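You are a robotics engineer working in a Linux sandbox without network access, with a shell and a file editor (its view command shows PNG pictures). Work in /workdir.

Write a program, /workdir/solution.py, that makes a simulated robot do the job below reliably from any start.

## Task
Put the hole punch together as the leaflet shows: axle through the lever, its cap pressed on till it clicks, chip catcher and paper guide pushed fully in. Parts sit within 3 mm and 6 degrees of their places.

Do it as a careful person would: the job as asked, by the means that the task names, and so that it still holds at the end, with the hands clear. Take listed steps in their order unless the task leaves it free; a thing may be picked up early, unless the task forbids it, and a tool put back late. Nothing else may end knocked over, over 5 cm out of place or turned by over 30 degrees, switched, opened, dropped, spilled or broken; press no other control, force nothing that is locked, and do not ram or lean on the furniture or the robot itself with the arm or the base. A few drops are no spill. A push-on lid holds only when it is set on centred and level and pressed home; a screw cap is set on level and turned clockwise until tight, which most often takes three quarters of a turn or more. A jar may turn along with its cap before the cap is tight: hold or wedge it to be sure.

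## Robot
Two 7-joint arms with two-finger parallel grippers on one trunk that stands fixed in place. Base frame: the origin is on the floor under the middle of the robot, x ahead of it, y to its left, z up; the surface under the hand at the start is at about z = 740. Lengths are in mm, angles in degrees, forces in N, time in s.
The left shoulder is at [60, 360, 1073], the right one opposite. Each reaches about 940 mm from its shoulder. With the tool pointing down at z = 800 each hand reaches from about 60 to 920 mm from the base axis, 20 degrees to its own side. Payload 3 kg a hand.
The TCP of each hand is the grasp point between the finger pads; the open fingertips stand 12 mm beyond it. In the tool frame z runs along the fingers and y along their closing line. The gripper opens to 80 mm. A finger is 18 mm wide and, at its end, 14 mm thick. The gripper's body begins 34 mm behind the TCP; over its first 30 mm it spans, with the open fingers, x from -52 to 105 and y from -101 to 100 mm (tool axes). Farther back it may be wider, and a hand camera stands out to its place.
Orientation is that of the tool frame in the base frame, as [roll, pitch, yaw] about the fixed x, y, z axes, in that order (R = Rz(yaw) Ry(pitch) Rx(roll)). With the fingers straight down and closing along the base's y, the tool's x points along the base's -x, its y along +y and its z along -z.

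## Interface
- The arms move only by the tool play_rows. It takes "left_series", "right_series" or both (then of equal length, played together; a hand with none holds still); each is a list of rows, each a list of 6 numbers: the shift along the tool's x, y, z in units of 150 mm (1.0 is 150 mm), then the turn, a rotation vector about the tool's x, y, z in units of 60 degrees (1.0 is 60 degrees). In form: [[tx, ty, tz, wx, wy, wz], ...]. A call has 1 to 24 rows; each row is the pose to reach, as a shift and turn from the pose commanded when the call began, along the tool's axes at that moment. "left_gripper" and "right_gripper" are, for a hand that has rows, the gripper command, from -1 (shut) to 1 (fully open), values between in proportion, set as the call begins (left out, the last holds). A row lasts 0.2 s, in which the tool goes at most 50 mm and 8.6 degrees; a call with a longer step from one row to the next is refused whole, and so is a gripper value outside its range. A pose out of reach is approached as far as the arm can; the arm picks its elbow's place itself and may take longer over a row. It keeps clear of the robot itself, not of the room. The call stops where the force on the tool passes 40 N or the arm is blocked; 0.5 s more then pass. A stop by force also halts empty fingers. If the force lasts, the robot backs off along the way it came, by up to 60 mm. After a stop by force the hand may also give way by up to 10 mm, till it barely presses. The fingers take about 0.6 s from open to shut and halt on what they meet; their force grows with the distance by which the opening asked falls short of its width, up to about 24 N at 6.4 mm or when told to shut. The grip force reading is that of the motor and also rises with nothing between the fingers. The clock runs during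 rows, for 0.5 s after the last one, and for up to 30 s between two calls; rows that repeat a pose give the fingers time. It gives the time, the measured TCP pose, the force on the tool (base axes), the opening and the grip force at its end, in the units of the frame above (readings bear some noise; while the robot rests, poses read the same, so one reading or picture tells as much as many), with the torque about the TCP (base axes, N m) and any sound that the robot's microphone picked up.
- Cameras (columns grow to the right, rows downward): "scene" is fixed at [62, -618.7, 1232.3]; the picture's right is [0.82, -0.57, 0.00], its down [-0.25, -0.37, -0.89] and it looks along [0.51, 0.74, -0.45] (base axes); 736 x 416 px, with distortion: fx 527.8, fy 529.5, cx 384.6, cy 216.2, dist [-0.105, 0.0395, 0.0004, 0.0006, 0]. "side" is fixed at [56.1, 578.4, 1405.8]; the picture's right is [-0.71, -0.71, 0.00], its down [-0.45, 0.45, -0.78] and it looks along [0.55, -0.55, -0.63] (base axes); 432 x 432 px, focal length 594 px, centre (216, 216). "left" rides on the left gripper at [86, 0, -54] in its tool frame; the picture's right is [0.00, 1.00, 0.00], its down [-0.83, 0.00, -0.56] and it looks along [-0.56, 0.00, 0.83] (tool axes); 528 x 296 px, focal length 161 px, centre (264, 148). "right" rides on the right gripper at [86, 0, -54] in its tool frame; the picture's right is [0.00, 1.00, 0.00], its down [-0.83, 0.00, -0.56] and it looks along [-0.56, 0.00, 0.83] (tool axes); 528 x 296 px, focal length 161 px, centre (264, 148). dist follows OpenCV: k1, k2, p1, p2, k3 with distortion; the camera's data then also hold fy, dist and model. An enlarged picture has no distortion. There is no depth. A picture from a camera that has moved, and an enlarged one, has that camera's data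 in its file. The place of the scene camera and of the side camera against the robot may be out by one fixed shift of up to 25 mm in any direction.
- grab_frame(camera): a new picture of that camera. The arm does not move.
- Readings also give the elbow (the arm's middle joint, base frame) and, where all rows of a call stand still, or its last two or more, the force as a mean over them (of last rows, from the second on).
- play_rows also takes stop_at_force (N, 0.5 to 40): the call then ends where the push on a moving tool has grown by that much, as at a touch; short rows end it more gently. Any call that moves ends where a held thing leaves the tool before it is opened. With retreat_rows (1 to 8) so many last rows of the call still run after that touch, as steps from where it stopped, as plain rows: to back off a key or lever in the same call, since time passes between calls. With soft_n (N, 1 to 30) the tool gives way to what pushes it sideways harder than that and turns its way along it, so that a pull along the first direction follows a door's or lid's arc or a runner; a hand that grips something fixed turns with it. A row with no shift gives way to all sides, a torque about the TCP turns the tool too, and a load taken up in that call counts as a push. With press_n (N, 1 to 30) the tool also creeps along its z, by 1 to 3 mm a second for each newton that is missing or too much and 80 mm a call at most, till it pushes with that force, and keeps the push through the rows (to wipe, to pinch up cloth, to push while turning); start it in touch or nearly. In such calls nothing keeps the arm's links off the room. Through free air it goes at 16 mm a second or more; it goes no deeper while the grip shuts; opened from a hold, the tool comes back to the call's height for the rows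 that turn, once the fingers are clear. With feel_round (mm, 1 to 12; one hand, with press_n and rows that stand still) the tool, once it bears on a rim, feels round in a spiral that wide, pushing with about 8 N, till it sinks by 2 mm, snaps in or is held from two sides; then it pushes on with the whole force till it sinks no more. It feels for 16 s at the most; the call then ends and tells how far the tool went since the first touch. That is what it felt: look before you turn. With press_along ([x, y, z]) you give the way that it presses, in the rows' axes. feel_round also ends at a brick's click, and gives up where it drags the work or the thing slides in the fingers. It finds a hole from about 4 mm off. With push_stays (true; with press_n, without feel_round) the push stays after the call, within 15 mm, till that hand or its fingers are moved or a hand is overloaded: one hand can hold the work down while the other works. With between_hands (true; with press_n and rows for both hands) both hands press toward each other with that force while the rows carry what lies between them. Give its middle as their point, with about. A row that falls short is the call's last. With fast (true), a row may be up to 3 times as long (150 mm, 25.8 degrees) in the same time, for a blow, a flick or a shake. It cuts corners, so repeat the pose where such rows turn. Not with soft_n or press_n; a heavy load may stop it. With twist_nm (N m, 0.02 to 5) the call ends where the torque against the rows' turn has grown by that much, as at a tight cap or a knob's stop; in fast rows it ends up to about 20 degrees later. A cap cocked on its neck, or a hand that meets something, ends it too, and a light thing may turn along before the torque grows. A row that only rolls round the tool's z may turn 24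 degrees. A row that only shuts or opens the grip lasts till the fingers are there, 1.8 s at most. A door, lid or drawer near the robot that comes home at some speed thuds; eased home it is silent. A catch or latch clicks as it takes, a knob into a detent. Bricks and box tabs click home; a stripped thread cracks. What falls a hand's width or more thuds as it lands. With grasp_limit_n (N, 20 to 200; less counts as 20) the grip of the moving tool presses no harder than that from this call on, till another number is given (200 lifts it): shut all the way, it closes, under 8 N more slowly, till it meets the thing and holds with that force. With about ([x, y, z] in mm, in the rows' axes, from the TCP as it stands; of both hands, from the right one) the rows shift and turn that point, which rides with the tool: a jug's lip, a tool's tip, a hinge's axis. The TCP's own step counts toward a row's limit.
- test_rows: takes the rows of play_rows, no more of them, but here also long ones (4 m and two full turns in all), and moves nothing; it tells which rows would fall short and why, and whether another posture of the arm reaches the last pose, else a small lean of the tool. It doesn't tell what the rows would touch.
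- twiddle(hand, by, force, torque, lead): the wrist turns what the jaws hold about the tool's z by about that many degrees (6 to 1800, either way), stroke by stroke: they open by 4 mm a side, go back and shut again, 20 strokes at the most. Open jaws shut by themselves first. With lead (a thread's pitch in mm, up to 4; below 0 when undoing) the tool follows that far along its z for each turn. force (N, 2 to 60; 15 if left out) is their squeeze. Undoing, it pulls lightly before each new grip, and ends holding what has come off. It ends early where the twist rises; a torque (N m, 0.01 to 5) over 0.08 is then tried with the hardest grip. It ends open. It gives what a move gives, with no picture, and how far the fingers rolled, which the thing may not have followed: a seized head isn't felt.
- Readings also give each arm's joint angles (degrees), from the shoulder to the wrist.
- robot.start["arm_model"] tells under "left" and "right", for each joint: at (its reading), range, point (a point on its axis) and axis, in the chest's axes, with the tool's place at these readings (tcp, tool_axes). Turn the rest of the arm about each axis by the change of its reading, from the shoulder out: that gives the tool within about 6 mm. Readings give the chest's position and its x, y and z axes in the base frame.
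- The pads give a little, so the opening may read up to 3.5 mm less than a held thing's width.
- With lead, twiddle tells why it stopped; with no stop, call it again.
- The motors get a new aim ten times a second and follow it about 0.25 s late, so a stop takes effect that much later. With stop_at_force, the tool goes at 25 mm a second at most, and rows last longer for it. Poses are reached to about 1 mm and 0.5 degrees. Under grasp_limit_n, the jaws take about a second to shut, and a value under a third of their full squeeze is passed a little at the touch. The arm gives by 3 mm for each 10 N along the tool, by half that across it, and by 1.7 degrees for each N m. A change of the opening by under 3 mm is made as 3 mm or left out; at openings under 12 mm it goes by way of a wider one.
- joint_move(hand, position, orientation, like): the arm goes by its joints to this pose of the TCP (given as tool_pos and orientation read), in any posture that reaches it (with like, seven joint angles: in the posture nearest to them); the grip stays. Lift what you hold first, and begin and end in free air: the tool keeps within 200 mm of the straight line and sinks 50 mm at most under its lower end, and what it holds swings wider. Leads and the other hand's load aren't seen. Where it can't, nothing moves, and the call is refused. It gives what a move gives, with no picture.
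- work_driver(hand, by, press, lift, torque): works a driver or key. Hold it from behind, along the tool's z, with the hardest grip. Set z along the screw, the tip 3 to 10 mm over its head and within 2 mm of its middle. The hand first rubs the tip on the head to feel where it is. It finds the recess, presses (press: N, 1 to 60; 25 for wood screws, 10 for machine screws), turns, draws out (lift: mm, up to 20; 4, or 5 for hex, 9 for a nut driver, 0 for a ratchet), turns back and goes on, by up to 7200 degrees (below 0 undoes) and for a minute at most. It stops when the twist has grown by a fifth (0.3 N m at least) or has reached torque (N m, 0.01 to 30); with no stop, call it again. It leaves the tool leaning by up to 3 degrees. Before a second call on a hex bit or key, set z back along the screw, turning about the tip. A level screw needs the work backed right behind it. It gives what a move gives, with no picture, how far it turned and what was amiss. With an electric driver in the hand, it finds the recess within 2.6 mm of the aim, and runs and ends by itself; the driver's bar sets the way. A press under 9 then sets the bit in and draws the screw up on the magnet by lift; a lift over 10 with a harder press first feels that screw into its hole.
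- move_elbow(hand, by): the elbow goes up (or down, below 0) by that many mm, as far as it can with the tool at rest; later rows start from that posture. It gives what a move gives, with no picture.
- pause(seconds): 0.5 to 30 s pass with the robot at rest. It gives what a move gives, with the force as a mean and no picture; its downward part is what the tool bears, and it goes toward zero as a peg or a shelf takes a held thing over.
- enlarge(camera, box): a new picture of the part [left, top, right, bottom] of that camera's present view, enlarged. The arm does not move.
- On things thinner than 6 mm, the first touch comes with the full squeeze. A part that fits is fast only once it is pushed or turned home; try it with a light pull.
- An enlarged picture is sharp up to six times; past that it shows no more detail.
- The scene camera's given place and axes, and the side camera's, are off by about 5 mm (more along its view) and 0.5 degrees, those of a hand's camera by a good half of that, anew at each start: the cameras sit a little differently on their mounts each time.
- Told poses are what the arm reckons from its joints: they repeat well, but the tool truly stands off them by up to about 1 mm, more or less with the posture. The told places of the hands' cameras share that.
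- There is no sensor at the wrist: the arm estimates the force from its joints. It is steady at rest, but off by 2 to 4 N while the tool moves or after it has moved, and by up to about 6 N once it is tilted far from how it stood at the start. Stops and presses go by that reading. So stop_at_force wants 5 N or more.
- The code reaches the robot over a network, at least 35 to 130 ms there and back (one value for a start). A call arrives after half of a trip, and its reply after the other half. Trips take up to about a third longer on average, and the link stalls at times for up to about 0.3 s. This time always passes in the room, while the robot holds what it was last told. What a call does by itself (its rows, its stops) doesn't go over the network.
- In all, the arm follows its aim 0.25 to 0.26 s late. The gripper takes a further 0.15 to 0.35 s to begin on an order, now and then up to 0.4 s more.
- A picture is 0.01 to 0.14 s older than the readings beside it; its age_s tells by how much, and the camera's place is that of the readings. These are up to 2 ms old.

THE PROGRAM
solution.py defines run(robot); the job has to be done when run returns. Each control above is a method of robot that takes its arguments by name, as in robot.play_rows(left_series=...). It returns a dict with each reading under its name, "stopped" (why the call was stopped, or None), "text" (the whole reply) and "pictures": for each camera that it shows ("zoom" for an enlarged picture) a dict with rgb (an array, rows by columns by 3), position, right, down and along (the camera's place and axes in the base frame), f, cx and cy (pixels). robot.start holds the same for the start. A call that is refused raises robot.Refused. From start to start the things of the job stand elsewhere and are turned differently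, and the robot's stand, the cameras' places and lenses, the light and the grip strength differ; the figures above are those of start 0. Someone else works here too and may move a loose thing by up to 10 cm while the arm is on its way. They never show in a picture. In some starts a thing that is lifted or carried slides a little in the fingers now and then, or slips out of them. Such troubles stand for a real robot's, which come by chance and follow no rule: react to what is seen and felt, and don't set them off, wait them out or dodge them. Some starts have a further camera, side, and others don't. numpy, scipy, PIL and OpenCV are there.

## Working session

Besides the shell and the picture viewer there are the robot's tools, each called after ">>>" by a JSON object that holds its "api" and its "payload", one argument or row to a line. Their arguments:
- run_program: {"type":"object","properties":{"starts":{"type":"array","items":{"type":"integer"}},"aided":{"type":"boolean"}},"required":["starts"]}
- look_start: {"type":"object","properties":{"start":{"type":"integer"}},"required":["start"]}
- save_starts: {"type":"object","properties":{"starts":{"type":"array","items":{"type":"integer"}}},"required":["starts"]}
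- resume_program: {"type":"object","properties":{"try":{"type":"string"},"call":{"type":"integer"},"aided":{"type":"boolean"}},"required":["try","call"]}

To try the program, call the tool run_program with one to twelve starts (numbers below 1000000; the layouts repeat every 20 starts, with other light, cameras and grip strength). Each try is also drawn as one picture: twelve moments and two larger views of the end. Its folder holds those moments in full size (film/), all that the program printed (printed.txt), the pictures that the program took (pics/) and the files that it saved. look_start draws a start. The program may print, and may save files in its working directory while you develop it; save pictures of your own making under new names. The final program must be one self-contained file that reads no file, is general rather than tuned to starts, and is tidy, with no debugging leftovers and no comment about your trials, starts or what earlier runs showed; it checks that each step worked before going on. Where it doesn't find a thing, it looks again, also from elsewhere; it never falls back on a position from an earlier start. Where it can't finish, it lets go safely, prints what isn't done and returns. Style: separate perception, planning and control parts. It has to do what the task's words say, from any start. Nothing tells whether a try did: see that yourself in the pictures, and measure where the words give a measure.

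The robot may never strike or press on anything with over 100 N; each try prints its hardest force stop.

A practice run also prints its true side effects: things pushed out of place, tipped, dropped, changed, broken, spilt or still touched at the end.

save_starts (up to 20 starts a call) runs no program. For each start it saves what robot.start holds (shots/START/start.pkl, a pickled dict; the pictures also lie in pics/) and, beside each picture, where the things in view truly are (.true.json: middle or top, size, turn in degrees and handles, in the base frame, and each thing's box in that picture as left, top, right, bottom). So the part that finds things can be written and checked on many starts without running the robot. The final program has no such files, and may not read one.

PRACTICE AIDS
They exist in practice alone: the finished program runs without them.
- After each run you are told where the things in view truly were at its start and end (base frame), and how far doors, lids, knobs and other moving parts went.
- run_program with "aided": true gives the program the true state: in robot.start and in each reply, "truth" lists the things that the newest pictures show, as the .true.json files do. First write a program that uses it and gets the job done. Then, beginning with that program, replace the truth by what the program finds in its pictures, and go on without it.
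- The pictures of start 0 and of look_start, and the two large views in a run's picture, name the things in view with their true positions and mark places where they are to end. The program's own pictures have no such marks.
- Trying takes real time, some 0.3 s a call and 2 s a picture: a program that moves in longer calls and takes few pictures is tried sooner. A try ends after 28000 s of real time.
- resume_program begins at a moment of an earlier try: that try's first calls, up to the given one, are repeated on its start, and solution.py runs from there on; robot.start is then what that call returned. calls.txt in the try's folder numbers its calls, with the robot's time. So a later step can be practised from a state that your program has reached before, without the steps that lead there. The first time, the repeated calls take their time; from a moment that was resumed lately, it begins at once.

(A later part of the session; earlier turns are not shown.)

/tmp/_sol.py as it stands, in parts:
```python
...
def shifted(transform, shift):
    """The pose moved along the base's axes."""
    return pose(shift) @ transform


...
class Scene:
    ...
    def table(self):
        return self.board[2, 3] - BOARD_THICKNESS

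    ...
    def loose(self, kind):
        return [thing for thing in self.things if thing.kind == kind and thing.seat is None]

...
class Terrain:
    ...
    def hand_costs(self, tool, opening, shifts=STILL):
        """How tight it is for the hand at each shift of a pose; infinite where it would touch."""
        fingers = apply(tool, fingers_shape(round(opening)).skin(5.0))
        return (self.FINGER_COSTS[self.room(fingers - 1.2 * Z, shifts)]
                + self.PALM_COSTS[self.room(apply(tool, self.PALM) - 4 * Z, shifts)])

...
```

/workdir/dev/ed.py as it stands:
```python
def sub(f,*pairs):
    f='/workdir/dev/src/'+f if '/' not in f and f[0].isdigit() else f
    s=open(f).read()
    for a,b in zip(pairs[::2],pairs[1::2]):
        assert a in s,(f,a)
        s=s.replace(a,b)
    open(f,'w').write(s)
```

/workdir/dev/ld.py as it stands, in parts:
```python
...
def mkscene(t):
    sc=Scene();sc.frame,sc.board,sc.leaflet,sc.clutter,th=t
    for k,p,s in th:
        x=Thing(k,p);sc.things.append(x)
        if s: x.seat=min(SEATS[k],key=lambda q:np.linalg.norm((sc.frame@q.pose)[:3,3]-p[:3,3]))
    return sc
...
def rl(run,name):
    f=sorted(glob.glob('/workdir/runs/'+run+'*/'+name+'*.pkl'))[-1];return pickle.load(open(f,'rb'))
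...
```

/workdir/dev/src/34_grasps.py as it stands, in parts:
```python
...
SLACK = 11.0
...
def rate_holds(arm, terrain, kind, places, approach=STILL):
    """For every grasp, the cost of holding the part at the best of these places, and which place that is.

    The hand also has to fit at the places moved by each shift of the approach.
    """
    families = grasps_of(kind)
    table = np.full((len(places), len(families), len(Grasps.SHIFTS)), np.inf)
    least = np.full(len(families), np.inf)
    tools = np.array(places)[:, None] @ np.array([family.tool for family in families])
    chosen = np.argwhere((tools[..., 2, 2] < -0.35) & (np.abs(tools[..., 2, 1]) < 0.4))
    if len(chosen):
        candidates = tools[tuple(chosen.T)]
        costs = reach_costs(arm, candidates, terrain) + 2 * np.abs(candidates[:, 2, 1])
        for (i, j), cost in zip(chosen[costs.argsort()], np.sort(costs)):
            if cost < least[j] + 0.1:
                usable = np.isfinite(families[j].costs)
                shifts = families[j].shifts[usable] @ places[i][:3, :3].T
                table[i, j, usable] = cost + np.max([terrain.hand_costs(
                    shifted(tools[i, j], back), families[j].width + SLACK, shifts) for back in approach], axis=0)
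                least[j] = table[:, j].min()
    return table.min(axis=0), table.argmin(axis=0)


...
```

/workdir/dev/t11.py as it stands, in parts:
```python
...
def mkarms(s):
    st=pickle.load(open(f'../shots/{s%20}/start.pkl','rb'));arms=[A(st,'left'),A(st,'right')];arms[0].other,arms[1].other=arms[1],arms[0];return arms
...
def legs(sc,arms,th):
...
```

View /tmp/m.png

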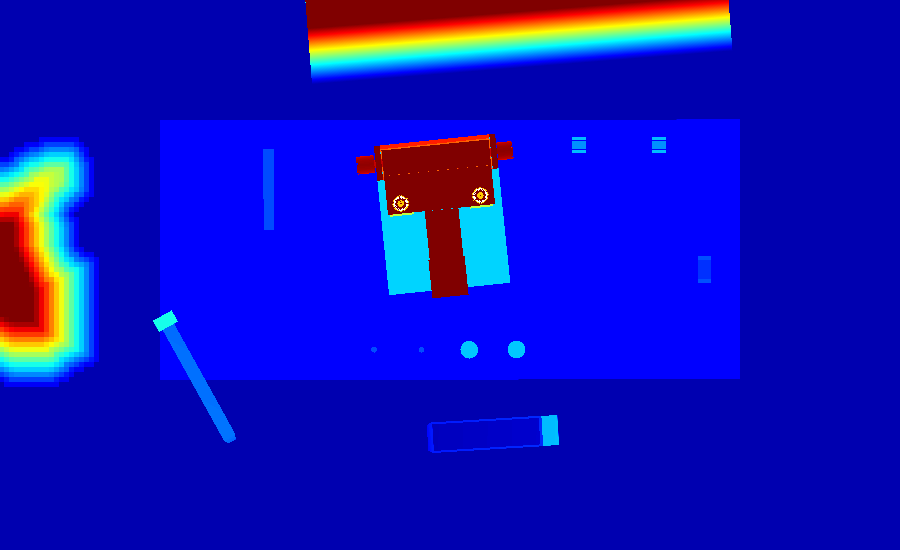

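```bash
cd /workdir/dev; export OMP_NUM_THREADS=1 OPENBLAS_NUM_THREADS=1; cp -r src src_bak10; python3 - <<'E'
from ed import sub
sub('34_grasps.py',"""    The hand also has to fit at the places moved by each shift of the approach.
""","""    With its fingers shut, the hand also has to fit at the places moved by each shift of the approach.
""","""                table[i, j, usable] = cost + np.max([terrain.hand_costs(
                    shifted(tools[i, j], back), families[j].width + SLACK, shifts) for back in approach], axis=0)
""","""                table[i, j, usable] = cost + np.max([terrain.hand_costs(
                    shifted(tools[i, j], back), families[j].width + (2 if back.any() else SLACK), shifts)
                    for back in approach], axis=0)
""")
E
python3 - <<'E'
from tr import *
sc=mkscene(rl('026_start146','p632')[0]);legs(sc,mkarms(6),sc.loose('catcher')[0])
E
cat t48.py t39.py; cat dbg.py
```

```text
catcher right 2.5 [-220.  -51.    5.] ax0.0 | lean14@  94 yaw  93 camlow | lean15@  96 yaw  96 camlow | g [127.   0.  21.] short 22 2s
# per grasp: tip offset (frame axes) of the prior and of each measure against the pose that went in
from ld import *
import re,sys
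def grasps(pattern,kinds):
  for run in sorted(glob.glob('/workdir/runs/'+pattern)):
    num=lambda f,c:int(f.split('/'+c)[-1].split('_')[0])
    plans=sorted(num(p,'p') for p in glob.glob(run+'/p*_plan.pkl'))
    G={}
    for f in sorted(glob.glob(run+'/v*_measure.pkl'),key=lambda f:num(f,'v')):
        d=pickle.load(open(f,'rb'));n=num(f,'v')
        if d['part'] in kinds and 'watcher' in d: G.setdefault(max(k for k in plans if k<n),[]).append((n,d))
    yield from ((run,g) for g in G.values())
def tip(d,load): return (inverse(d['frame'])@d['views'][0]['tools'][d['hand']]@load)[:3,3]
if __name__=='__main__':
  for run,g in grasps('02[3-6]*',sys.argv[1].split(',')):
    n,last=g[-1];ok=len(g)>2 and last['again'] and g[-2][1]['again']
    print(run[-3:],n,last['part'][:3],'in ' if ok else 'OUT',' '.join(('%s'%(tip(last,d['load'])-tip(last,last['load'])).round(1)).replace('  ',' ').replace('[ ','[') for i,(n,d) in enumerate(g) if i==0 or not g[i-1][1]['again']))
# replay all measures of runs through Assembly.measure: python3 t39.py RUNGLOB KINDS
import sys,lib,types,time
from ld import *
kinds=sys.argv[2].split(',')
for run in sorted(glob.glob('/workdir/runs/'+sys.argv[1])):
    c=Assembly.__new__(Assembly);load=None;lastplan=None
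    for f in sorted(glob.glob(run+'/v*_measure.pkl'),key=lambda f:int(f.split('/v')[-1].split('_')[0])):
        d=pickle.load(open(f,'rb'));kind=d['part'];n=int(f.split('/v')[-1].split('_')[0])
        if kind not in kinds or 'watcher' not in d: continue
        pl=max(k for k in (int(p.split('/p')[-1].split('_')[0]) for p in glob.glob(run+'/p*_plan.pkl')) if k<n)
        if pl!=lastplan: load=Body(SHAPES[kind],d['load'],IN_HAND,d['hand']);c.sightings=[];first=d['load'];lastplan=pl
        vs=mkviews(d['views']);sc=mkscene(d['scene']);c.scene=sc;c.frame=Body(SHAPES['frame'],d['frame'],None)
        for v in vs:
            v.blockers=[(s,p) for s,p in v.blockers if not any(s is q and np.allclose(p,r) for q,r in sc.solids())]+sc.solids()
            if v.station==d['trusted']: v.station=d['trusted']
        arm=types.SimpleNamespace(load=load,station=d['trusted'])
        c.carried=(Thing(kind,np.eye(4)),types.SimpleNamespace(contact=np.array([apply(inverse(d['load']),np.zeros(3))])))
        c.last_sight=mkviews([d['last']])[0]
        if not d['again']: c.watcher=None
        t=time.time();old=as_six(d['load']@inverse(first))
        try: c.measure(arm,vs,d['again'])
        except Setback as e: print('SETBACK',e)
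        s=load.support([c.last_sight] if d["again"] else c.sightings)
        print('  ' if d['again'] else '>>',run[-3:],n,kind[:3],'%.2f %4.0f'%(s[0]/s[1],s[0]),'pool',len(c.sightings),as_six(load.pose@inverse(first)).round(1),'was',old[[0,2,4]].round(1),'part',(inverse(c.frame.pose)@vs[0].tools[d['hand']]@load.pose)[:3,3].round(1),'%.0fs'%(time.time()-t),flush=True)

# ---- development tracing
import time, pickle, traceback, os
np.set_printoptions(precision=2, suppress=True, linewidth=200)
_T0 = time.time(); _N = [0]; _LOG = []
_F = open('trace.txt', 'w')
def _say(*a): print('[%d|%.0f]' % (_N[0], time.time() - _T0), *a, flush=True, file=_F)
def _desc(T):
    l, y = lean_and_yaw(T); z = T[:3, 2]
    return '%s lean%.0f@%.0f yaw%.0f' % (np.round(T[:3, 3]).astype(int), np.linalg.norm(l), np.degrees(np.arctan2(z[1], z[0])), y)
def _wrap(cls, name, after=None, before=None):
    f = getattr(cls, name) if cls else globals()[name]
    def g(*a, **k):
        b = before(*a, **k) if before else None
        r = f(*a, **k)
        if after: after(r, b, *a, **k)
        return r
    if cls: setattr(cls, name, g)
    else: globals()[name] = g
def _draw(views, bodies, name):
    ims = []
    for v in views:
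        im = np.clip(v.rgb[:, :, ::-1] * min(2.0, 120 / v.rgb.mean()), 0, 255).astype(np.uint8).copy()
        for b in bodies:
            s = Sighting(v, b.shape, b.carrier(v) @ b.pose, 0.3)
            for p, o, w in zip(s.pixels, s.offsets, s.strengths):
                cv2.circle(im, (int(p[0] * 8), int(p[1] * 8)), 7, (0, 255, 0) if abs(o) < 1.3 and w > 0.1 else (255, 0, 255), -1, cv2.LINE_AA, 3)
        ims.append(cv2.resize(im, (528, 296))[::-1, ::-1])
    cols = min(3, len(ims)); ims += [0 * ims[0]] * (-len(ims) % cols)
    cv2.imwrite('d%03d_%s.jpg' % (_N[0], name), np.vstack([np.hstack(ims[i:i + cols]) for i in range(0, len(ims), cols)]), [1, 90])
_KIND = {id(s): k for k, s in SHAPES.items()}
def _pack(v):
    return dict(rgb=np.clip(v.rgb, 0, 255).astype(np.uint8), f=v.focal, cx=v.centre[0] + .5, cy=v.centre[1] + .5, camera=v.camera, tools=v.tools, station=id(v.station),
                blockers=[(_KIND.get(id(s)) or 2 * np.abs(s.corners[:, 1]).min(), p) for s, p in v.blockers])
_KEEP = []
def _keep(kind, views, **k):
    _KEEP.extend(v.station for v in views)
    pickle.dump(dict(views=[_pack(v) for v in views], **k), open('v%03d_%s.pkl' % (_N[0], kind), 'wb'))
def _scene(sc): return (sc.frame, sc.board, sc.leaflet, sc.clutter, [(t.kind, t.pose, t.seat is not None) for t in sc.things])
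def _gap(arm):
    a, r = arm.kinematics.balls(arm.angles); b, q = arm.other.kinematics.balls(arm.other.angles)
    return round((np.linalg.norm(a[0][:, None] - b[0], axis=2) - r[:, None] - q).min())
def _post(arm): return 'q%s d%s gap %s' % (np.round(arm.angles).astype(int), np.round(arm.angles - arm.kinematics.postures(arm.tool[None])[0][0]).astype(int)[[2, 4, 6]], _gap(arm))
def _call(r, b, arm, control, **k):
    _N[0] += 1
    snd = [l for l in arm.reply['text'].split('\n') if 'heard' in l.lower() or 'short' in l.lower() or 'reach' in l.lower()]
    r = r and r[:18]
    if r or snd or 'stop_at_force' in k and k['stop_at_force'] > 10 :
        _say('  call', arm.hand, {a: v for a, v in k.items() if 'series' not in a}, 'stopped:', r, snd, arm.tool[:3, 3], 'F', arm.force, 'Fo', arm.other.force, 'w', arm.opening)
    odd = [l for l in arm.reply['text'].split('\n') if l and not l.startswith(('stops so far', 'left_', 'right_', 't:', 'chest', 'left joints', 'right joints')) and l not in snd]
    if odd and not r: _say('   text', str(odd)[:200])
    if any('reach' in l for l in snd): _say('   angles', arm.angles, arm.other.angles, 'gap', _gap(arm))
_wrap(Arm, 'call', _call)
def _count(*a, **k): _N[0] += 1
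_wrap(Arm, 'enlargement', _count); _wrap(Arm, 'wide_view', _count)
_wrap(Arm, 'calibrate', lambda r, b, a: _say('mount', a.hand, as_six(inverse(MOUNT) @ a.mount)))
_wrap(Arm, 'reach', lambda r, b, a, t, *x, **k: max(gap(a.tool, t)) > 0.6 and _say('  reach left', as_six(inverse(t) @ a.tool), 'F', a.force))
_wrap(Arm, 'jaws', lambda r, b, a, o: o == 0 and _say('  shut', a.hand, a.opening, a.reply[a.hand + '_finger_force']))
_wrap(Cell, 'survey', lambda r, b, c: _say('survey', as_six(c.scene.frame), ' '.join('%s%s %.2f' % (t.kind, np.round(t.middle).astype(int), t.share) for t in c.scene.things if t.seat is None)))
_LAST = {}
_wrap(None, 'refine', lambda r, b, v, bodies, *a, **k: _LAST.update(views=r, bodies=bodies, raw=v))
def _inspect(r, b, c, t):
    _say('inspect', t.kind, r, t.middle, 'axis', t.pose[:3, 0], 'share %.2f' % t.share)
    _draw(_LAST['raw'], [Body(t.shape, t.pose, None)], 'inspect_' + t.kind); _keep('inspect', _LAST['raw'], part=t.kind, before=b, after=t.pose, scene=_scene(c.scene))
_wrap(Cell, 'inspect', _inspect, lambda c, t: t.pose)
def _plan(p, b, sc, arms, t, seats):
    pickle.dump((_scene(sc), t.kind, t.pose), open('p%03d_plan.pkl' % _N[0], 'wb'))
    _say('plan', t.kind, p and '%s %.1f %s -> %s g%s %s' % (p.arm.hand, p.cost, _desc(p.origin @ p.grasp), 'PINCH w%.1f' % p.width if p.goal is None else _desc(p.goal @ p.grasp), p.grasp[:3, 3], 'short %.0f' % p.short if p.seat else 'STAGING'))
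_wrap(None, 'plan_transfer', _plan)
def _share(r, b, body, views):
    k = _KIND[id(body.shape)]
    if views is not _LAST['views'] or body.hand: return
    _say('  share', k, '%.2f %.0f' % (r[0] / r[1], r[0]), as_six(body.pose) if not body.hand else 'in hand %s' % np.r_[body.pose[:3, 3], body.pose[:3, 0]])
    if k != 'frame': _draw(views, _LAST['bodies'], k + ('%d' % round(10 * body.spreads[0]) if body.hand else ''))
_wrap(Body, 'support', _share)
def _posed(c, arm, views):
    vs = c.sightings if c.sightings[0] is c.last_sight else [c.last_sight] + [copy.copy(v) for v in views[1:]]
    if vs is not c.sightings:
        for v in vs[1:]: v.camera = c.watcher
    _draw(vs, [c.frame, arm.load], _KIND[id(arm.load.shape)])
    return '%.2f' % arm.load.share(vs)
def _premeasure(c, arm, views, again=False):
    _keep('measure', views, last=_pack(c.last_sight), frame=c.frame.pose, watcher=c.watcher, again=again, load=arm.load.pose, part=_KIND[id(arm.load.shape)], hand=arm.hand, trusted=id(arm.station), scene=_scene(c.scene))
    return c.frame.pose, arm.load.pose
_wrap(Assembly, 'measure', lambda r, b, c, arm, views, **k: _say('measure dframe', as_six(inverse(b[0]) @ c.frame.pose), 'dload', as_six(arm.load.pose @ inverse(b[1])), 'part', (inverse(c.frame.pose) @ arm.tool @ arm.load.pose)[:3, [3, 0]].T.ravel(), _posed(c, arm, views)), _premeasure)
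_wrap(Cell, 'two_views', lambda r, b, c, *a: _LAST.update(two=r))
_examine0 = Assembly.examine
def _examine(c, t, *a):
    seat, sc, p = t.seat, _scene(c.scene), t.pose
    try: _examine0(c, t, *a)
    finally:
        _say('examine', t.kind, 'short %.1f share %.2f' % (t.short, t.share), as_six(inverse(c.frame.pose @ seat.pose) @ t.pose))
        _keep('examine', _LAST['two'], part=t.kind, before=p, after=t.pose, frame=c.frame.pose, scene=sc, seat=seat.pose)
Assembly.examine = _examine
def _searched(r, b, c, spot, kind):
    _say('search_at', spot, [(t.middle, round(t.share, 2), round(t.evidence)) for t in c.scene.loose(kind)])
_wrap(Cell, 'search_at', _searched)
SETBACKS = 5
_wrap(Cell, 'face', lambda r, b, c, arm, *a, **k: _say('  face', arm.hand, _desc(arm.tool), _post(arm)))
_wrap(Assembly, 'touch', lambda r, b, c, arm, *a, **k: _say('  touch', arm.hand, _desc(arm.tool), arm.force, _post(arm)))
_wrap(Body, 'has_slid', lambda r, b, *a: _say('  slid', r))
Cell.follow = staticmethod((lambda f: lambda arm, poses, **k: (f(arm, poses, **k), max(gap(arm.tool, poses[-1])) > 2.5 and _say('  MISS', arm.hand, as_six(inverse(poses[-1]) @ arm.tool), arm.force, _post(arm)))[0])(Cell.follow))
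_wrap(Assembly, 'line_up', lambda r, b, c: r or _say('  NOT IN'))
_wrap(Arm, 'raise_elbow', lambda r, b, arm: b is not arm.angles and _say('  elbow', arm.hand, b.round(), _post(arm)), lambda arm: arm.angles)
_wrap(Arm, 'straighten', None, lambda arm: _say('  straighten', arm.hand, _post(arm)))
_wrap(None, 'plan_route', lambda r, b, arm, te, t, *a: r is None and _say('  NOROUTE', arm.hand, _desc(arm.tool), '->', _desc(t), _post(arm)))
_wrap(None, 'add_parts', None, lambda sc, kind, tops, *a: (len(a) < 2 or kind == 'lever') and _keep('search' if len(a) < 2 else 'survey', [t.view for t in tops], part=kind, scene=_scene(sc), level=tops[0].level, low=tops[0].points[0, 0]))
_wrap(Setback, '__init__', lambda r, b, e, *a: _say('SETBACK', *a))
_wrap(Assembly, 'make_room', lambda r, b, c, t: _say('make_room', as_six(c.scene.frame)))
def _checkpoint(r, b, c, t):
    pickle.dump(dict(scene=_scene(c.scene), mounts=[a.mount for a in c.arms], start=_LAST['start']), open('c%03d_%s.pkl' % (_N[0], t.kind), 'wb'))
_wrap(Assembly, 'secure', _checkpoint)
def _restore(r, b, c, robot):
    _LAST['start'] = {k: robot.start[k] for k in ('arm_model', 'chest position', 'chest axes')}
    if '_CHECK' in globals():
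        sc = c.scene; sc.frame, sc.board, sc.leaflet, sc.clutter, th = _CHECK['scene']; sc.first_frame = sc.frame
        for k, p, s in th:
            x = Thing(k, p); sc.things.append(x)
            if s: x.seat = min(SEATS[k], key=lambda q: np.linalg.norm((sc.frame @ q.pose)[:3, 3] - p[:3, 3]))
        for a, m in zip(c.arms, _CHECK['mounts']): a.mount = m
        _N[0] = _CHECK['call']
        if _CHECK.get('quick'):
            w = c.work
            def work():
                c.work = w
                for _ in range(3 * len(c.missing())):
                    if c.missing(): c.fit(c.missing()[0])
                c.clear_hands()
            c.work = work
_wrap(Assembly, '__init__', _restore)
_run = run
def run(robot):
    _say('cwd', os.getcwd(), robot.start['left_tool_pos'])
    if '_setup' in globals(): _setup(robot)
    if '_CHECK' in globals(): robot.start.update(_CHECK['start'])
    try: _run(robot)
    except Exception: _say(traceback.format_exc()[-900:])
```

```bash
cd /workdir/dev; export OMP_NUM_THREADS=1 OPENBLAS_NUM_THREADS=1; python3 t48.py axle; python3 t48.py catcher; python3 t48.py guide; for r in /workdir/runs/02[4-6]*; do echo $r $(grep -c "NOT IN" $r/trace.txt) $(grep -B1 "NOT IN" $r/trace.txt | grep -v "NOT IN" | cut -c1-30 | wc -l); done; grep -h "inspect axle True" /workdir/runs/02[3-6]*/trace.txt | cut -c1-120
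```

```text
116 373 axl in  [0. -2.2 -1.5] [0.1 -3.8 -0.1]
119 436 axl in  [-2.9 3. -2.1] [0. 0. 0.]
120 444 axl OUT [1.7 -0.4 15. ] [0.1 -0.9 14.9] [0.7 -1.2 13.5] [0. 0. 0.]
122 375 axl in  [0.6 -0.1 0. ] [-0. -0. 0.]
121 421 axl in  [-0.2 1. -1. ] [0. 0. 0.]
123 397 axl in  [-1.1 0.2 1.4] [0. -0. -0.]
126 695 axl in  [1. -0.5 0.8] [-0. -0. -0.]
134 421 axl in  [-0.7 0.1 -0.7] [0. -0. -0.]
123 389 axl in  [0.8 2.3 -0.5] [-0. -0. -0.]
128 483 axl in  [-0.3 2.6 -1.9] [0. -0. -0.1]
154 420 axl in  [-0.6 4.7 -0.6] [-0.  1.2 4.9] [0. 0. 0.]
145 405 axl in  [-0.1 4.4 -3.4] [0. 0. -0.]
146 458 axl OUT [-1.3 3.9 -4.4] [-1.1 -1.9 -5.7] [-0.7 -2. -7.2] [0. 0. 0.]
146 562 axl in  [-0.7 2.4 2.2] [-0.6 1.4 6.2] [0. -0. -0.1]
147 446 axl in  [-0.  1.1 2.4] [-0. 0. 0.]
149 396 axl in  [-1.1 2.4 -2.8] [0. -0. -0.]
151 560 axl in  [0.1 4.5 -3.4] [0. 0. -0.]
152 373 axl in  [-0.1 1.2 -0.9] [0. 0. -0.]
153 432 axl in  [-0.9 4.8 -4.6] [0. -0. 0.]
158 476 axl in  [-1.  0.8 -1.9] [-0.2 -1.7 4.5] [0.2 -2.7 4.7]
116 483 cat OUT [0. 0. 0.]
116 613 cat in  [-0. -0.7 1.4] [0.1 -0.9 0. ] [-0. -0. -0.2]
119 543 cat in  [0.6 0. 0.8] [-0. -0. -0.2]
122 519 cat in  [-2.9 -4.5 -17.9] [-2.  -2.5 -12.9] [-0. -0. -0.1]
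121 526 cat in  [-1.1 -0.2 -0.8] [0. -0. -0.1]
134 554 cat in  [0.7 -1.1 -0.2] [0. -0. -0.]
123 555 cat in  [0.4 -1.4 -1.1] [0. 0. 0.3]
128 647 cat in  [0.8 -0.5 0.1] [-1.3 0.3 -0.2] [-0.3 -0. -0.3] [-0. 0. -0.]
154 551 cat in  [-0.6 0.5 1.5] [-0.1 0.5 1. ] [0. -0. -0.1]
145 534 cat OUT [-0. -0.9 -3.5] [-0.4 0.2 2.7] [-0.  0.2 3.5] [0. 0. 0.]
145 612 cat in  [0.4 -0.3 -0.9] [0. 0. 0.1]
147 573 cat in  [-1.  0.9 1.2] [-0.  2.3 1.5] [0. -0. -0.2]
149 503 cat in  [0.7 -1.5 1.3] [-0. 0. 0.]
151 689 cat in  [0.3 -0.2 -2.2] [0.5 -0.9 -4.3] [0. 0. 0.]
152 518 cat in  [-0.2 0.6 0.3] [-0. -0. -0.1]
153 591 cat in  [-0.1 0.9 -0.1] [-0.1 1. -0.3] [0. -0. -0.]
158 584 cat in  [-0.5 0.6 6.1] [-0. -0. -0.1]
116 701 gui in  [-0.1 0.  3.4] [0. 0. 0.]
119 633 gui in  [0.8 -2.3 -0.4] [-0. 0. -0.]
122 614 gui in  [0. -1.5 9.5] [0.3 -0.8 3.4]
121 640 gui in  [0.3 -2.1 -1.4] [-0.  0. -0.1]
123 668 gui in  [-0.8 -1.1 0.4] [-0.  0. -0.1]
128 758 gui in  [0.3 0.8 -1.1] [-0. -0.  0.1]
154 668 gui in  [0.3 -2.4 -0.8] [-0. 0. -0.]
145 739 gui in  [-0.1 0.3 0. ] [-0. -0.  0.1]
147 661 gui in  [-0.3 2.6 1.5] [-0.  0. -0.1]
149 589 gui in  [-0.3 -2.6 -1.4] [0.  0. -0.1]
151 780 gui in  [-0.1 -1.2 -1.1] [-0. 0. -0.]
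152 632 gui in  [0.3 -0.9 0.5] [-0.2 -3.7 0.4] [-0. 0. -0.]
153 678 gui in  [0.7 0.7 0.2] [0. 0. -0.]
158 699 gui in  [0. -1. -1.] [0.  0. -0.1]
/workdir/runs/024_start121 0 0
/workdir/runs/024_start123 0 0
/workdir/runs/024_start126 7 13
/workdir/runs/024_start134 0 0
/workdir/runs/025_start123 0 0
/workdir/runs/025_start128 3 5
/workdir/runs/025_start138 0 0
/workdir/runs/025_start154 2 3
/workdir/runs/026_start145 4 7
/workdir/runs/026_start146 4 7
/workdir/runs/026_start147 3 5
/workdir/runs/026_start149 0 0
/workdir/runs/026_start151 2 3
/workdir/runs/026_start152 1 1
/workdir/runs/026_start153 1 1
/workdir/runs/026_start158 2 3
[335|791] inspect axle True [ 755.2  -141.35  765.66] axis [-0.01 -1.   -0.01] share 0.38
[403|899] inspect axle True [ 804.58 -140.28  765.71] axis [ 0.   -1.   -0.01] share 0.38
[361|868] inspect axle True [ 706.02 -141.78  765.12] axis [-0.   -1.   -0.01] share 0.41
[341|801] inspect axle True [ 705.19 -141.76  765.23] axis [ 0.   -1.   -0.01] share 0.39
[383|899] inspect axle True [ 755.3  -141.7   766.06] axis [-0. -1.  0.] share 0.43
[362|831] inspect axle True [ 804.43 -191.65  765.66] axis [-0. -1. -0.] share 0.37
[658|1697] inspect axle True [755.09 -41.46 766.56] axis [-0.01 -1.   -0.  ] share 0.39
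[385|957] inspect axle True [704.31 -41.02 765.77] axis [-0. -1. -0.] share 0.46
[352|832] inspect axle True [ 804.45 -190.97  765.45] axis [ 0. -1.  0.] share 0.33
[445|1084] inspect axle True [705.99 -92.8  764.68] axis [-0.01 -1.   -0.01] share 0.40
[365|833] inspect axle True [705.45 -41.13 765.16] axis [-0.   -1.   -0.01] share 0.43
[367|1133] inspect axle True [ 705.49 -142.04  763.99] axis [ 0. -1. -0.] share 0.40
[390|1330] inspect axle True [755.55 -41.53 764.29] axis [-0.   -1.   -0.01] share 0.37
[503|1581] inspect axle True [411.76 -72.24 746.64] axis [1.   0.01 0.04] share 0.27
[413|1251] inspect axle True [ 755.55 -139.55  768.05] axis [-0.   -1.   -0.01] share 0.36
[358|1137] inspect axle True [ 705.75 -141.73  764.26] axis [-0.01 -1.   -0.01] share 0.42
[523|1557] inspect axle True [ 705.14 -191.71  763.68] axis [-0. -1.  0.] share 0.42
[336|1077] inspect axle True [ 704.7  -241.62  765.45] axis [ 0. -1.  0.] share 0.41
[395|1269] inspect axle True [ 805.98 -142.16  764.39] axis [-0.   -1.   -0.01] share 0.43
[420|1468] inspect axle True [ 755.4  -191.87  763.66] axis [-0. -1.  0.] share 0.40
```

```bash
cd /workdir/dev; for r in /workdir/runs/02[4-6]*; do awk -v r=${r##*/} '/ plan /{k=$3} /NOT IN/{printf "%s %s %s; ", r,k,$1} END{print ""}' $r/trace.txt; done | grep -v '^$'; export OMP_NUM_THREADS=1; python3 t48.py lever; W=200 ./tf 026_start153 490 592 | cut -c1-190
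```

```text
024_start126 spring [135|418]; 024_start126 spring [149|448]; 024_start126 spring [165|481]; 024_start126 spring [233|685]; 024_start126 spring [249|717]; 024_start126 spring [266|753]; 024_start126 lever [584|1535]; 
025_start128 lever [376|951]; 025_start128 catcher [594|1478]; 025_start128 catcher [618|1545]; 
025_start154 axle [396|887]; 025_start154 catcher [523|1214]; 
026_start145 pin [178|654]; 026_start145 catcher [499|1470]; 026_start145 catcher [514|1539]; 026_start145 catcher [538|1644]; 
026_start146 axle [419|1385]; 026_start146 axle [440|1430]; 026_start146 axle [462|1476]; 026_start146 axle [535|1640]; 
026_start147 spring [126|545]; 026_start147 lever [337|1109]; 026_start147 catcher [545|1604]; 
026_start151 pin [291|1028]; 026_start151 catcher [662|1908]; 
026_start152 guide [605|1777]; 
026_start153 catcher [562|1703]; 
026_start158 pin [297|1203]; 026_start158 axle [449|1522]; 
116 319 lev in  [-0.2 0.2 0.2] [-0.  0. -0.2]
119 387 lev in  [-1.2 -0.2 0.3] [0. 0. 0.]
120 345 lev in  [-0.4 -0.3 -0.8] [-0. 0. -0.]
122 325 lev in  [-1.2 -0.4 -0. ] [0. 0. 0.]
121 368 lev in  [-1.3 0.4 -0.4] [-0.  0. -0.1]
123 348 lev in  [1.3 0.3 0.3] [-0.  0. -0.2]
126 643 lev in  [-0.4 0.1 -1.1] [-0.1 0.6 -0.6] [-0.  0. -0.1]
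134 369 lev in  [0.4 0.8 0.5] [0.1 0. 0.4]
123 340 lev in  [0.5 -0.7 0.6] [-0. 0. -0.]
128 429 lev in  [-0. -0.1 -0.3] [-0.1 0.4 -0.7] [-0. -0. -0.]
154 349 lev in  [-0.4 -0.1 -0.6] [0. 0. 0.]
145 351 lev in  [0. -0.6 -0.1] [0. 0. 0.]
146 375 lev in  [-0.5 -0.4 -0.4] [-0. 0. -0.]
147 397 lev in  [0.4 0. -0.5] [0.4 -0.1 -0.4] [-0. -0. -0.]
149 342 lev in  [-0.3 -0.1 -0.2] [0. -0. 0.]
151 508 lev in  [-0. -0.1 -1.2] [0. 0. 0.1]
152 321 lev in  [1.4 -0.1 -2.2] [0. 0. 0.1]
153 380 lev in  [0.5 -0.8 0.7] [0. 0. 0.1]
158 406 lev in  [0.8 0.7 2.6] [-0. 0. -0.]
[497|1529] SETBACK the frame is not where it was
[497|1529] examine cap short 0.0 share 0.40 [-9.15 -0.39 -0.24 -0.03 0.01 0.31]
[516|1562] survey [733.98 55.86 747.82 0. 0. 0.63] catcher[537 -206 758] 0.48 guide[563 252 760] 0.44
[522|1584] examine cap short -0.1 share 0.47 [-0.11 0. -0. 0. 0. 0.]
[529|1602] inspect catcher True [536.5 -206.19 759.] axis [-0.94 -0.33 -0.09] share 0.40
[529|1605] plan catcher right 2.5 [482 -225 757] lean5@27 yaw20 -> [748 -57 768] lean0@91 yaw91 g[123. 0. 16.] short 45
[537|1620] shut right 30.6 44.0
[549|1673] measure dframe [1.33 2.61 0.91 -0.01 -0.11 0.12] dload [-0.08 0.02 -0.14 1.53 0.15 -0.18] part [14.69 -81.3 3.41 -0. -1. 0.01] 0.36
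[558|1693] measure dframe [-0.02 0.22 0.03 -0.01 -0.01 0.03] dload [0. 0. -0. -0. -0.03 -0.01] part [15.88 -65.97 5.32 -0.01 -1. -0.01] 0.32
[562|1703] call right {'stop_at_force': 8} stopped: stopped in row 5 ( [] [750.8 -119.2 768.8] F [-0.2 0. 1.4] Fo [-0.2 -0.4 -0.1] w 30.6
[562|1703] NOT IN
[573|1738] measure dframe [0.21 -1.13 1.33 0.07 -0.12 -0.06] dload [0.99 0.02 0.05 -0.08 -0.12 0.09] part [14.6 -77.08 4.19 0. -1. -0.01] 0.35
[582|1752] measure dframe [-0.08 0.47 0.16 -0.01 -0. 0.01] dload [0. 0. 0. -0. -0.02 -0.] part [14.98 -65.75 4.05 0. -1. 0.] 0.30
[591|1767] measure dframe [-0.1 -0.12 0.32 -0. 0. 0.] dload [-0. 0. 0. -0. 0.01 -0.01] part [15.31 -46.07 4.61 -0. -1. -0.] 0.35
```

```bash
cd /workdir/dev; awk -F'[][|]' '$2>=440 && $2<=498' /workdir/runs/026_start153/trace.txt | cut -c1-200 | grep -v "share frame"; grep survey /workdir/runs/026_start153/trace.txt | cut -c1-80
```

```text
[441|1358]   reach left [-0.04 -0.83  0.69 -0.06  0.1   0.53] F [ 1.9 -1.3  0.7]
[441|1358]   touch left [788 111 831] lean40@-90 yaw-91 [ 1.9 -1.3  0.7] q[ -8  60  29  75  21  46 -98] d[ 13 -15   6] gap 187
[442|1373]   call right {'stop_at_force': 17} stopped: None [] [786.9 -38.7 825. ] F [ 2.1 -3.4  2.2] Fo [ 1.9 -1.4  0.7] w 16.8
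[443|1384]   call right {'stop_at_force': 18} stopped: stopped in row 17  [] [788.5 -35.  824.9] F [-0.6 -3.   2.6] Fo [ 0.9  0.6 -0.2] w 16.8
[447|1397]   MISS left [-0.19  2.46  0.47 -0.1  -0.    0.39] [-0.7 -1.  -0.9] q[-22 -24  12 136  -4  79 -36] d[11  4 -4] gap 416
[448|1403]   face right [734 -33 930] lean28@-0 yaw0 q[ 52  38 -28  99   5  22  28] d[-27  34 -22] gap 347
[450|1407]   face right [783 -57 940] lean13@81 yaw80 q[ 18  48   5  67   9  59 -64] d[0 0 0] gap 451
[451|1408]   share axle 0.40 100 [787.85 108.53 827.99   0.15   0.2  -89.76]
[451|1408] examine axle short -0.1 share 0.40 [-0.05  0.    0.    0.    0.    0.  ]
[453|1416]   face right [ 675 -209  857] lean13@-61 yaw-60 q[ 50  36 -36 111  12  37  71] d[-32  30 -19] gap 418
[456|1423]   face right [ 668 -208  857] lean2@-52 yaw140 q[   6   30    9  111  -10   39 -118] d[ 8 -6  4] gap 519
[457|1424] inspect cap True [ 678.66 -218.62  761.16] axis [-0.01  1.    0.01] share 0.40
[457|1425] plan cap left 3.0 [ 679 -209  769] lean44@-90 yaw90 -> [787 116 834] lean45@-89 yaw91 g[18.4  0.   8. ] short 0
[462|1436]   share cap 0.34 37 [ 679.34 -226.41  761.07    0.43   -0.43   89.8 ]
[466|1440]   reach left [ 0.26 -0.6   0.18 -0.17 -0.15  0.07] F [ 0.8 -1.7 -0.4]
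[467|1441]   shut left 16.4 42.9
[472|1456]   face right [ 770   27 1033] lean13@80 yaw80 q[ 20  53  14  46  -1  74 -52] d[ 9 -8  3] gap 89
[475|1461]   face right [ 672   30 1000] lean28@40 yaw40 q[ 25  24   8 106   2  23 -11] d[ 5 -4  3] gap 114
[477|1463]   slid False
[477|1463] measure dframe [ 0.71 -0.47 -0.43  0.19  0.02 -0.09] dload [ 1.74  0.06  0.34 -0.06  0.07 -0.03] part [54.47 89.54 80.39 -0.    1.   -0.  ] 0.38
[480|1467]   reach left [-0.1   0.48 -0.81 -0.26 -0.05 -0.04] F [ 1.1 -1.1 -0.7]
[481|1469]   shut right 0.0 34.0
[485|1477]   touch right [790 -54 834] lean20@89 yaw90 [-1.4 -0.8  0.5] q[  6  61  22  65   0  50 -75] d[ 14 -15   7] gap 121
[486|1479]   call left {'stop_at_force': 17} stopped: None [] [788.4 123.  833.2] F [ 0.2 -0.8 -1.2] Fo [-1.4 -0.6  0.4] w 16.4
[487|1494]   call left {'stop_at_force': 30} stopped: None ['heard: snap'] [791.3 116.4 834.4] F [-4.5 25.   1. ] Fo [ -2.9 -26.1   1.6] w 16.4
[494|1524]   face left [735 116 930] lean28@-0 yaw-0 q[ 21  30  -2 107 -26  18  42] d[0 1 0] gap 423
[496|1528]   face left [784 139 940] lean13@-78 yaw-80 q[ -9  48  34  77 -15  56 -58] d[ 30 -26  13] gap 517
[497|1529] SETBACK the frame is not where it was
[497|1529] examine cap short 0.0 share 0.40 [-9.15 -0.39 -0.24 -0.03  0.01  0.31]
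[38|258] survey [731.73  33.31 747.82   0.     0.    -0.24] lever[778 223 762] 0
[125|571] survey [731.11  36.3  747.82   0.     0.    -0.05] lever[777 223 762] 
[516|1562] survey [733.98  55.86 747.82   0.     0.     0.63] catcher[ 537 -206 
```

```bash
cd /workdir/runs/026_start153; ls | grep -v -E '^[vdpc][0-9]' ; cat printed.txt | tail; sed -n 485,495p calls.txt | cut -c1-250; grep -n "stopped: s" trace.txt | cut -c1-200
```

```text
calls.txt
film
film.png
pics
printed.txt
solution.py
trace.txt
Setback: the spring is not gripped.
Setback: the frame is not where it was.
485 952.1 s play_rows
486 953.9 s play_rows
487 959.3 s play_rows
488 960.3 s play_rows
489 962.0 s play_rows
490 963.6 s play_rows
491 965.0 s play_rows
492 969.6 s play_rows
493 976.2 s play_rows
494 977.0 s play_rows
495 977.1 s enlarge
42:[105|466]   call right {'right_gripper': -1.0} stopped: stopped in row 1 ( [] [548.5  57.8 766.4] F [-0.5 -0.7  5. ] Fo [-1.  -1.2 -0.3] w 0.0
196:[443|1384]   call right {'stop_at_force': 18} stopped: stopped in row 17  [] [788.5 -35.  824.9] F [-0.6 -3.   2.6] Fo [ 0.9  0.6 -0.2] w 16.8
251:[562|1703]   call right {'stop_at_force': 8} stopped: stopped in row 5 ( [] [ 750.8 -119.2  768.8] F [-0.2  0.   1.4] Fo [-0.2 -0.4 -0.1] w 30.6
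283:[623|1860]   call right {'stop_at_force': 27} stopped: stopped in row 24  [] [750.2 -31.5 772.9] F [ 0.1 -3.  -0.8] Fo [ 0.6 -0.3  0.6] w 0.0
318:[689|2069]   call left {'stop_at_force': 27} stopped: stopped in row 24  [] [689.3 168.3 773.6] F [ 1.5  1.2 -0.2] Fo [-1.1 -4.8 -1.2] w 21.3
```

```bash
cd /workdir/runs; grep -h -A3 "stop_at_force': 30} stopped: None" 02[3-6]*/trace.txt | cut -c1-190; grep -h "stop_at_force': \(27\|18\)} stopped: None" 02[3-6]*/trace.txt | cut -c1-190; echo; grep -h "stop_at_force': 30} stopped: st" 02[3-6]*/trace.txt | cut -c1-190;  diff /workdir/dev/src_bak9/40_arm.py /workdir/dev/src/40_arm.py; sed -n 30,46p 026_start153/trace.txt | cut -c1-200
```

```text
[447|1108]   call left {'stop_at_force': 30} stopped: None ['heard: snap'] [740.3 101.6 834.6] F [-6.3 22.1  1.7] Fo [ -3.1 -26.7   2.1] w 16.8
[452|1130]   face left [733 110 944] lean2@-20 yaw160 q[  -1   39   28   85  -21   58 -168] d[ 24 -18  10] gap 434
[454|1135]   face left [734 133 941] lean13@-80 yaw-80 q[  5  34  14  92   5  49 -68] d[ 9 -6  4] gap 489
[455|1136]   share frame 0.42 675 [679.27  40.2  749.13  -0.1   -0.03   1.09]
--
[488|1146]   call left {'stop_at_force': 30} stopped: None ['heard: snap'] [790.5 115.8 835.2] F [-4.2 26.2  1.1] Fo [ -3.3 -26.7   2.1] w 16.6
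[489|1149]   call left {'left_gripper': -0.32999999999999996} stopped: stopped in row 1 ( [] [790.9 113.5 835.1] F [-0.2  0.7 -0.8] Fo [-0.3 -0.4 -0.8] w 26.5
[492|1160]   MISS right [ 0.65 -0.22  3.07 -0.35 -0.2  -0.19] [-0.9  1.2 -0.5] q[  5 -24 -12 137 -12  80 -27] d[-14  -5   5] gap 534
[496|1173]   call left {'hand': 'left', 'by': 300} stopped: None ['left hand out of reach, approached as far as the arm can: row 1'] [782.  119.6 942.8] F [-0.8 -0.2 -1.1] Fo [-0.5  1.5 -0.1
--
[476|1175]   call left {'stop_at_force': 30} stopped: None ['heard: snap'] [737.9 108.1 834.9] F [-4.5 22.   5. ] Fo [ -0.2 -27.9   1.2] w 16.8
[482|1201]   face left [683 115 930] lean28@-0 yaw-0 q[ 58  28 -35 119  12  12  18] d[-33  47 -34] gap 402
[484|1205]   face left [732 138 941] lean13@-80 yaw-80 q[ 19  33  -3  93  18  50 -74] d[-8  6 -3] gap 487
[485|1206]   share frame 0.37 536 [677.66  45.1  748.27  -0.02   0.03   1.5 ]
--
[498|1303]   call left {'stop_at_force': 30} stopped: None ['heard: snap'] [688.7 207.  833.6] F [-4.2 28.5  5.2] Fo [ -2.7 -29.6   1. ] w 16.7
[503|1320]   MISS right [-1.39 -0.83  2.01 -0.27  0.1  -0.1 ] [0.6 0.6 0.7] q[-22 -23  12 136  -4  79 -35] d[10  4 -4] gap 518
[505|1327]   call left {'hand': 'left', 'by': 300} stopped: None ['left hand out of reach, approached as far as the arm can: row 1'] [681.5 216.3 943.8] F [0.2 0.2 0.7] Fo [-0.8  0.6  0.8] w
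[505|1327]    angles [ -11.6   24.9   26.7  107.5  -14.1   48.9 -178.1] [-21.5 -23.4  11.8 136.5  -4.1  78.9 -35. ] gap 500
--
[463|1101]   call left {'stop_at_force': 30} stopped: None ['heard: snap'] [790.4  55.3 830.4] F [-6.9 27.8  5.2] Fo [ -3.8 -25.8   2.1] w 16.8
[469|1125]   face left [734  65 930] lean28@-0 yaw0 q[ 51  37 -29 102  10  20  23] d[-28  38 -25] gap 376
[471|1129]   face left [783  88 941] lean13@-79 yaw-80 q[ 17  45   2  72  12  57 -67] d[-3  2 -1] gap 468
[472|1130]   share frame 0.39 565 [729.6   -8.04 748.24  -0.02  -0.02   1.06]
--
[547|1350]   call left {'stop_at_force': 30} stopped: None ['heard: snap'] [688.4 160.4 835. ] F [-2.2 28.4  1.6] Fo [ -2.8 -28.    2.4] w 16.5
[549|1354]   call left {'left_gripper': -0.32999999999999996} stopped: stopped in row 1 ( [] [688.4 157.9 835.1] F [ 2.1 -0.2 -0.1] Fo [ 1.8 -1.7  0.7] w 26.5
[553|1371]   face left [681 169 943] lean2@-23 yaw160 q[ -15   29   36  104  -21   51 -170] d[ 31 -19  12] gap 457
[555|1375]   face left [683 190 940] lean13@-80 yaw-80 q[ -6  24  21 109   5  43 -71] d[ 16 -10   6] gap 520
--
[475|1083]   call left {'stop_at_force': 30} stopped: None ['heard: snap'] [688.3 212.3 833.9] F [-2.6 29.7 -0.3] Fo [ -5.6 -32.2   1.6] w 16.5
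[481|1107]   face left [662 219 941] lean13@-0 yaw-0 q[  4  17   9 121 -11  30  22] d[10 -6  4] gap 492
[483|1110]   face left [682 243 941] lean13@-81 yaw-80 q[-19  24  29 111   1  44 -73] d[ 26 -14   9] gap 570
[484|1112]   share frame 0.39 583 [633.15 143.06 748.39  -0.05   0.03   2.88]
--
[459|1345]   call left {'stop_at_force': 30} stopped: None ['heard: snap'] [689.9 106.4 833.7] F [-4.1 27.6  5.3] Fo [ -5.  -27.2   1.1] w 16.7
[465|1371]   face left [682 117 943] lean2@-26 yaw160 q[  -6   31   31  100  -20   53 -167] d[ 27 -17  10] gap 416
[467|1376]   face left [684 139 941] lean13@-80 yaw-80 q[  2  26  17 106   6  44 -67] d[11 -7  4] gap 476
[468|1378]   share frame 0.45 754 [630.78  41.1  748.5   -0.05   0.     1.12]
--
[499|1477]   call left {'stop_at_force': 30} stopped: None ['heard: snap'] [740.  106.2 834.9] F [-5.3 25.9  3.2] Fo [ -3.5 -23.2   0.8] w 16.9
[505|1500]   face left [685 113 931] lean28@0 yaw0 q[ 33  24 -13 118 -23  14  44] d[-11  11  -7] gap 399
[507|1504]   face left [734 138 940] lean13@-79 yaw-80 q[ -6  36  26  93  -4  48 -62] d[ 21 -16  10] gap 494
[508|1505]   share frame 0.37 501 [679.66  38.19 748.35  -0.08   0.     1.  ]
--
[615|1806]   call left {'stop_at_force': 30} stopped: None ['heard: snap'] [689.8  58.  834. ] F [-4.4 28.6  6.3] Fo [ -1.5 -25.8   1.1] w 16.8
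[620|1820]   MISS right [ 1.05 -0.99  2.56 -0.15 -0.3  -0.19] [ 0.3 -0.3  1.1] q[-22 -24  12 137  -4  78 -36] d[11  4 -4] gap 423
[621|1826]   face left [635  65 931] lean28@0 yaw0 q[ 55  22 -28 123 -16  13  46] d[-27  25 -18] gap 343
[623|1829]   face left [684  90 940] lean13@-80 yaw-80 q[ 10  28  13 102   7  44 -64] d[ 7 -5  3] gap 433
--
[487|1494]   call left {'stop_at_force': 30} stopped: None ['heard: snap'] [791.3 116.4 834.4] F [-4.5 25.   1. ] Fo [ -2.9 -26.1   1.6] w 16.4
[494|1524]   face left [735 116 930] lean28@-0 yaw-0 q[ 21  30  -2 107 -26  18  42] d[0 1 0] gap 423
[496|1528]   face left [784 139 940] lean13@-78 yaw-80 q[ -9  48  34  77 -15  56 -58] d[ 30 -26  13] gap 517
[497|1529]   share frame 0.15 221 [731.17  44.39 748.09   0.01   0.03   0.25]
--
[532|1753]   call left {'stop_at_force': 30} stopped: None ['heard: snap'] [730.9  60.5 834.3] F [-6.1 26.2  1.7] Fo [ -2.9 -26.8   0.5] w 16.8
[538|1774]   face left [676  65 931] lean28@-0 yaw0 q[ 35  25 -10 114 -27  17  51] d[-9  8 -5] gap 353
[540|1777]   face left [724  90 941] lean13@-81 yaw-80 q[ -4  38  30  91  -9  49 -56] d[ 24 -20  11] gap 448
[541|1778]   share frame 0.41 556 [672.58 -12.69 748.48   0.01  -0.03   2.11]
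[384|921]   call right {'stop_at_force': 18} stopped: None [] [738.9 -36.  828.7] F [ -2.1 -14.5  -2.3] Fo [-2.9 13.5  0.5] w 17.1
[647|1681]   call right {'stop_at_force': 27} stopped: None [] [698.6 -47.  770.4] F [ -4.5 -24.2   2.1] Fo [-8.7 24.6  1.1] w 0.0
[578|1394]   call right {'stop_at_force': 27} stopped: None [] [752.  -53.4 770.5] F [ -2.5 -23.   -0.5] Fo [-7.9 23.1 -0.8] w 0.0
[554|1416]   call right {'stop_at_force': 27} stopped: None [] [650.1 -54.7 770.3] F [ -6.3 -26.3   0.1] Fo [-6.2 26.8  5.1] w 0.0
[626|1679]   call left {'stop_at_force': 27} stopped: None [] [590.5 131.4 795. ] F [-1.1 22.5  1.7] Fo [-10.4 -27.5   1.9] w 20.9
[562|1415]   call right {'stop_at_force': 27} stopped: None [] [700.9 -44.7 770.2] F [ -0.8 -24.6  -0.8] Fo [-5.3 23.3  2.4] w 0.0
[589|1428]   call right {'stop_at_force': 27} stopped: None [] [656.8  55.1 770.4] F [ -5.1 -31.9   3.5] Fo [-1.4 22.4 -3.2] w 0.0
[455|1359]   call right {'stop_at_force': 18} stopped: None [] [737.4 -34.8 834.7] F [ -1.8 -18.    1.3] Fo [-0.9 14.6 -0.8] w 17.2
[672|1993]   call left {'stop_at_force': 27} stopped: None [] [634.4 150.  771.4] F [-0.8 24.3  2.7] Fo [ -0.4 -24.6   1.5] w 21.6
[487|1626]   call right {'stop_at_force': 18} stopped: None [] [731.9 -82.9 827.6] F [ -3.1 -16.1   0.1] Fo [-1.6 17.5 -1.5] w 17.1

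[441|1094]   call left {'stop_at_force': 30} stopped: stopped in row 24  ['heard: snap'] [688.2 106.  833.5] F [-1.3  4.2  1. ] Fo [-3.6  0.8  0.3] w 16.9
[469|1129]   call left {'stop_at_force': 30} stopped: stopped in row 24  ['heard: snap'] [788.9  56.6 829.9] F [-2.4  0.5  1.5] Fo [ 0.6 -3.   1.4] w 16.4
[616|1860]   call left {'stop_at_force': 30} stopped: stopped in row 24  ['heard: snap'] [735.2 222.5 835.1] F [-0.5  1.2 -0.1] Fo [-0.3 -3.1  1. ] w 16.7
[450|1359]   call left {'stop_at_force': 30} stopped: stopped in row 24  ['heard: snap'] [690.8 109.7 833.6] F [-1.4  3.8  1.6] Fo [-0.1 -1.8 -1.1] w 16.6
[431|1318]   call left {'stop_at_force': 30} stopped: stopped in row 24  ['heard: snap'] [689.   18.3 833.3] F [-5.2  3.7  3.1] Fo [-0.9 -3.4 -0.2] w 16.2
8c8
< RELIEF = 0.12
---
> RELIEF = 0.2
[86|402]   face right [717  18 913] lean17@-40 yaw140 q[ 25  46  12  76 -30  57 -92] d[ 14 -11   5] gap 289
[87|404]   share frame 0.48 1796 [729.38  35.78 748.28  -0.03   0.01   0.03]
[87|404]   share spring 0.45 236 [744.28  -4.06 793.97   0.02 -90.01   0.03]
[87|404] examine spring short 0.0 share 0.45 [0. 0. 0. 0. 0. 0.]
[90|415]   face left [543  53 842] lean13@20 yaw20 q[ 20  24  13 126 -35  27  82] d[12 -9  6] gap 318
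[94|426]   call left {'hand': 'left', 'by': 300} stopped: None ['left hand out of reach, approached as far as the arm can: row 1'] [586.7  55.  836.9] F [-1.8 -1.5 -1.4] Fo [-0.4 -1.3  0.2] w 79.8
[94|426]    angles [  18.1   42.7   10.3   89.5    5.7   73.5 -155.7] [ -3.7 -23.   -3.8 136.3  -9.8  79.9 -29.2] gap 393
[94|426]   elbow left [ -16.   61.   57.   88.  -33.   80. -133.] q[  18   43   10   90    6   74 -156] d[ 1 -1  1] gap 393
[94|426]   face left [587  55 837] lean28@-180 yaw180 q[  18   43   10   90    6   74 -156] d[ 1 -1  1] gap 393
[95|429] inspect spring True [552.2   55.51 746.69] axis [ 1. -0.  0.] share 0.26
[95|440] plan spring right 2.7 [546  56 756] lean23@-0 yaw-0 -> [736  79 808] lean67@-18 yaw162 g[16.  0.  9.] short 0
[100|458]   share spring 0.29 79 [564.28  56.22 746.7   -0.13   0.   179.73]
[105|466]   call right {'right_gripper': -1.0} stopped: stopped in row 1 ( [] [548.5  57.8 766.4] F [-0.5 -0.7  5. ] Fo [-1.  -1.2 -0.3] w 0.0
[105|466]   shut right 0.0 33.7
[106|467] SETBACK the spring is not gripped
[125|493]   share frame 0.40 1903 [731.11  36.3  747.94   0.02  -0.02  -0.05]
[125|508]   share frame 0.41 1961 [731.28  36.85 747.89  -0.01   0.    -0.03]
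```

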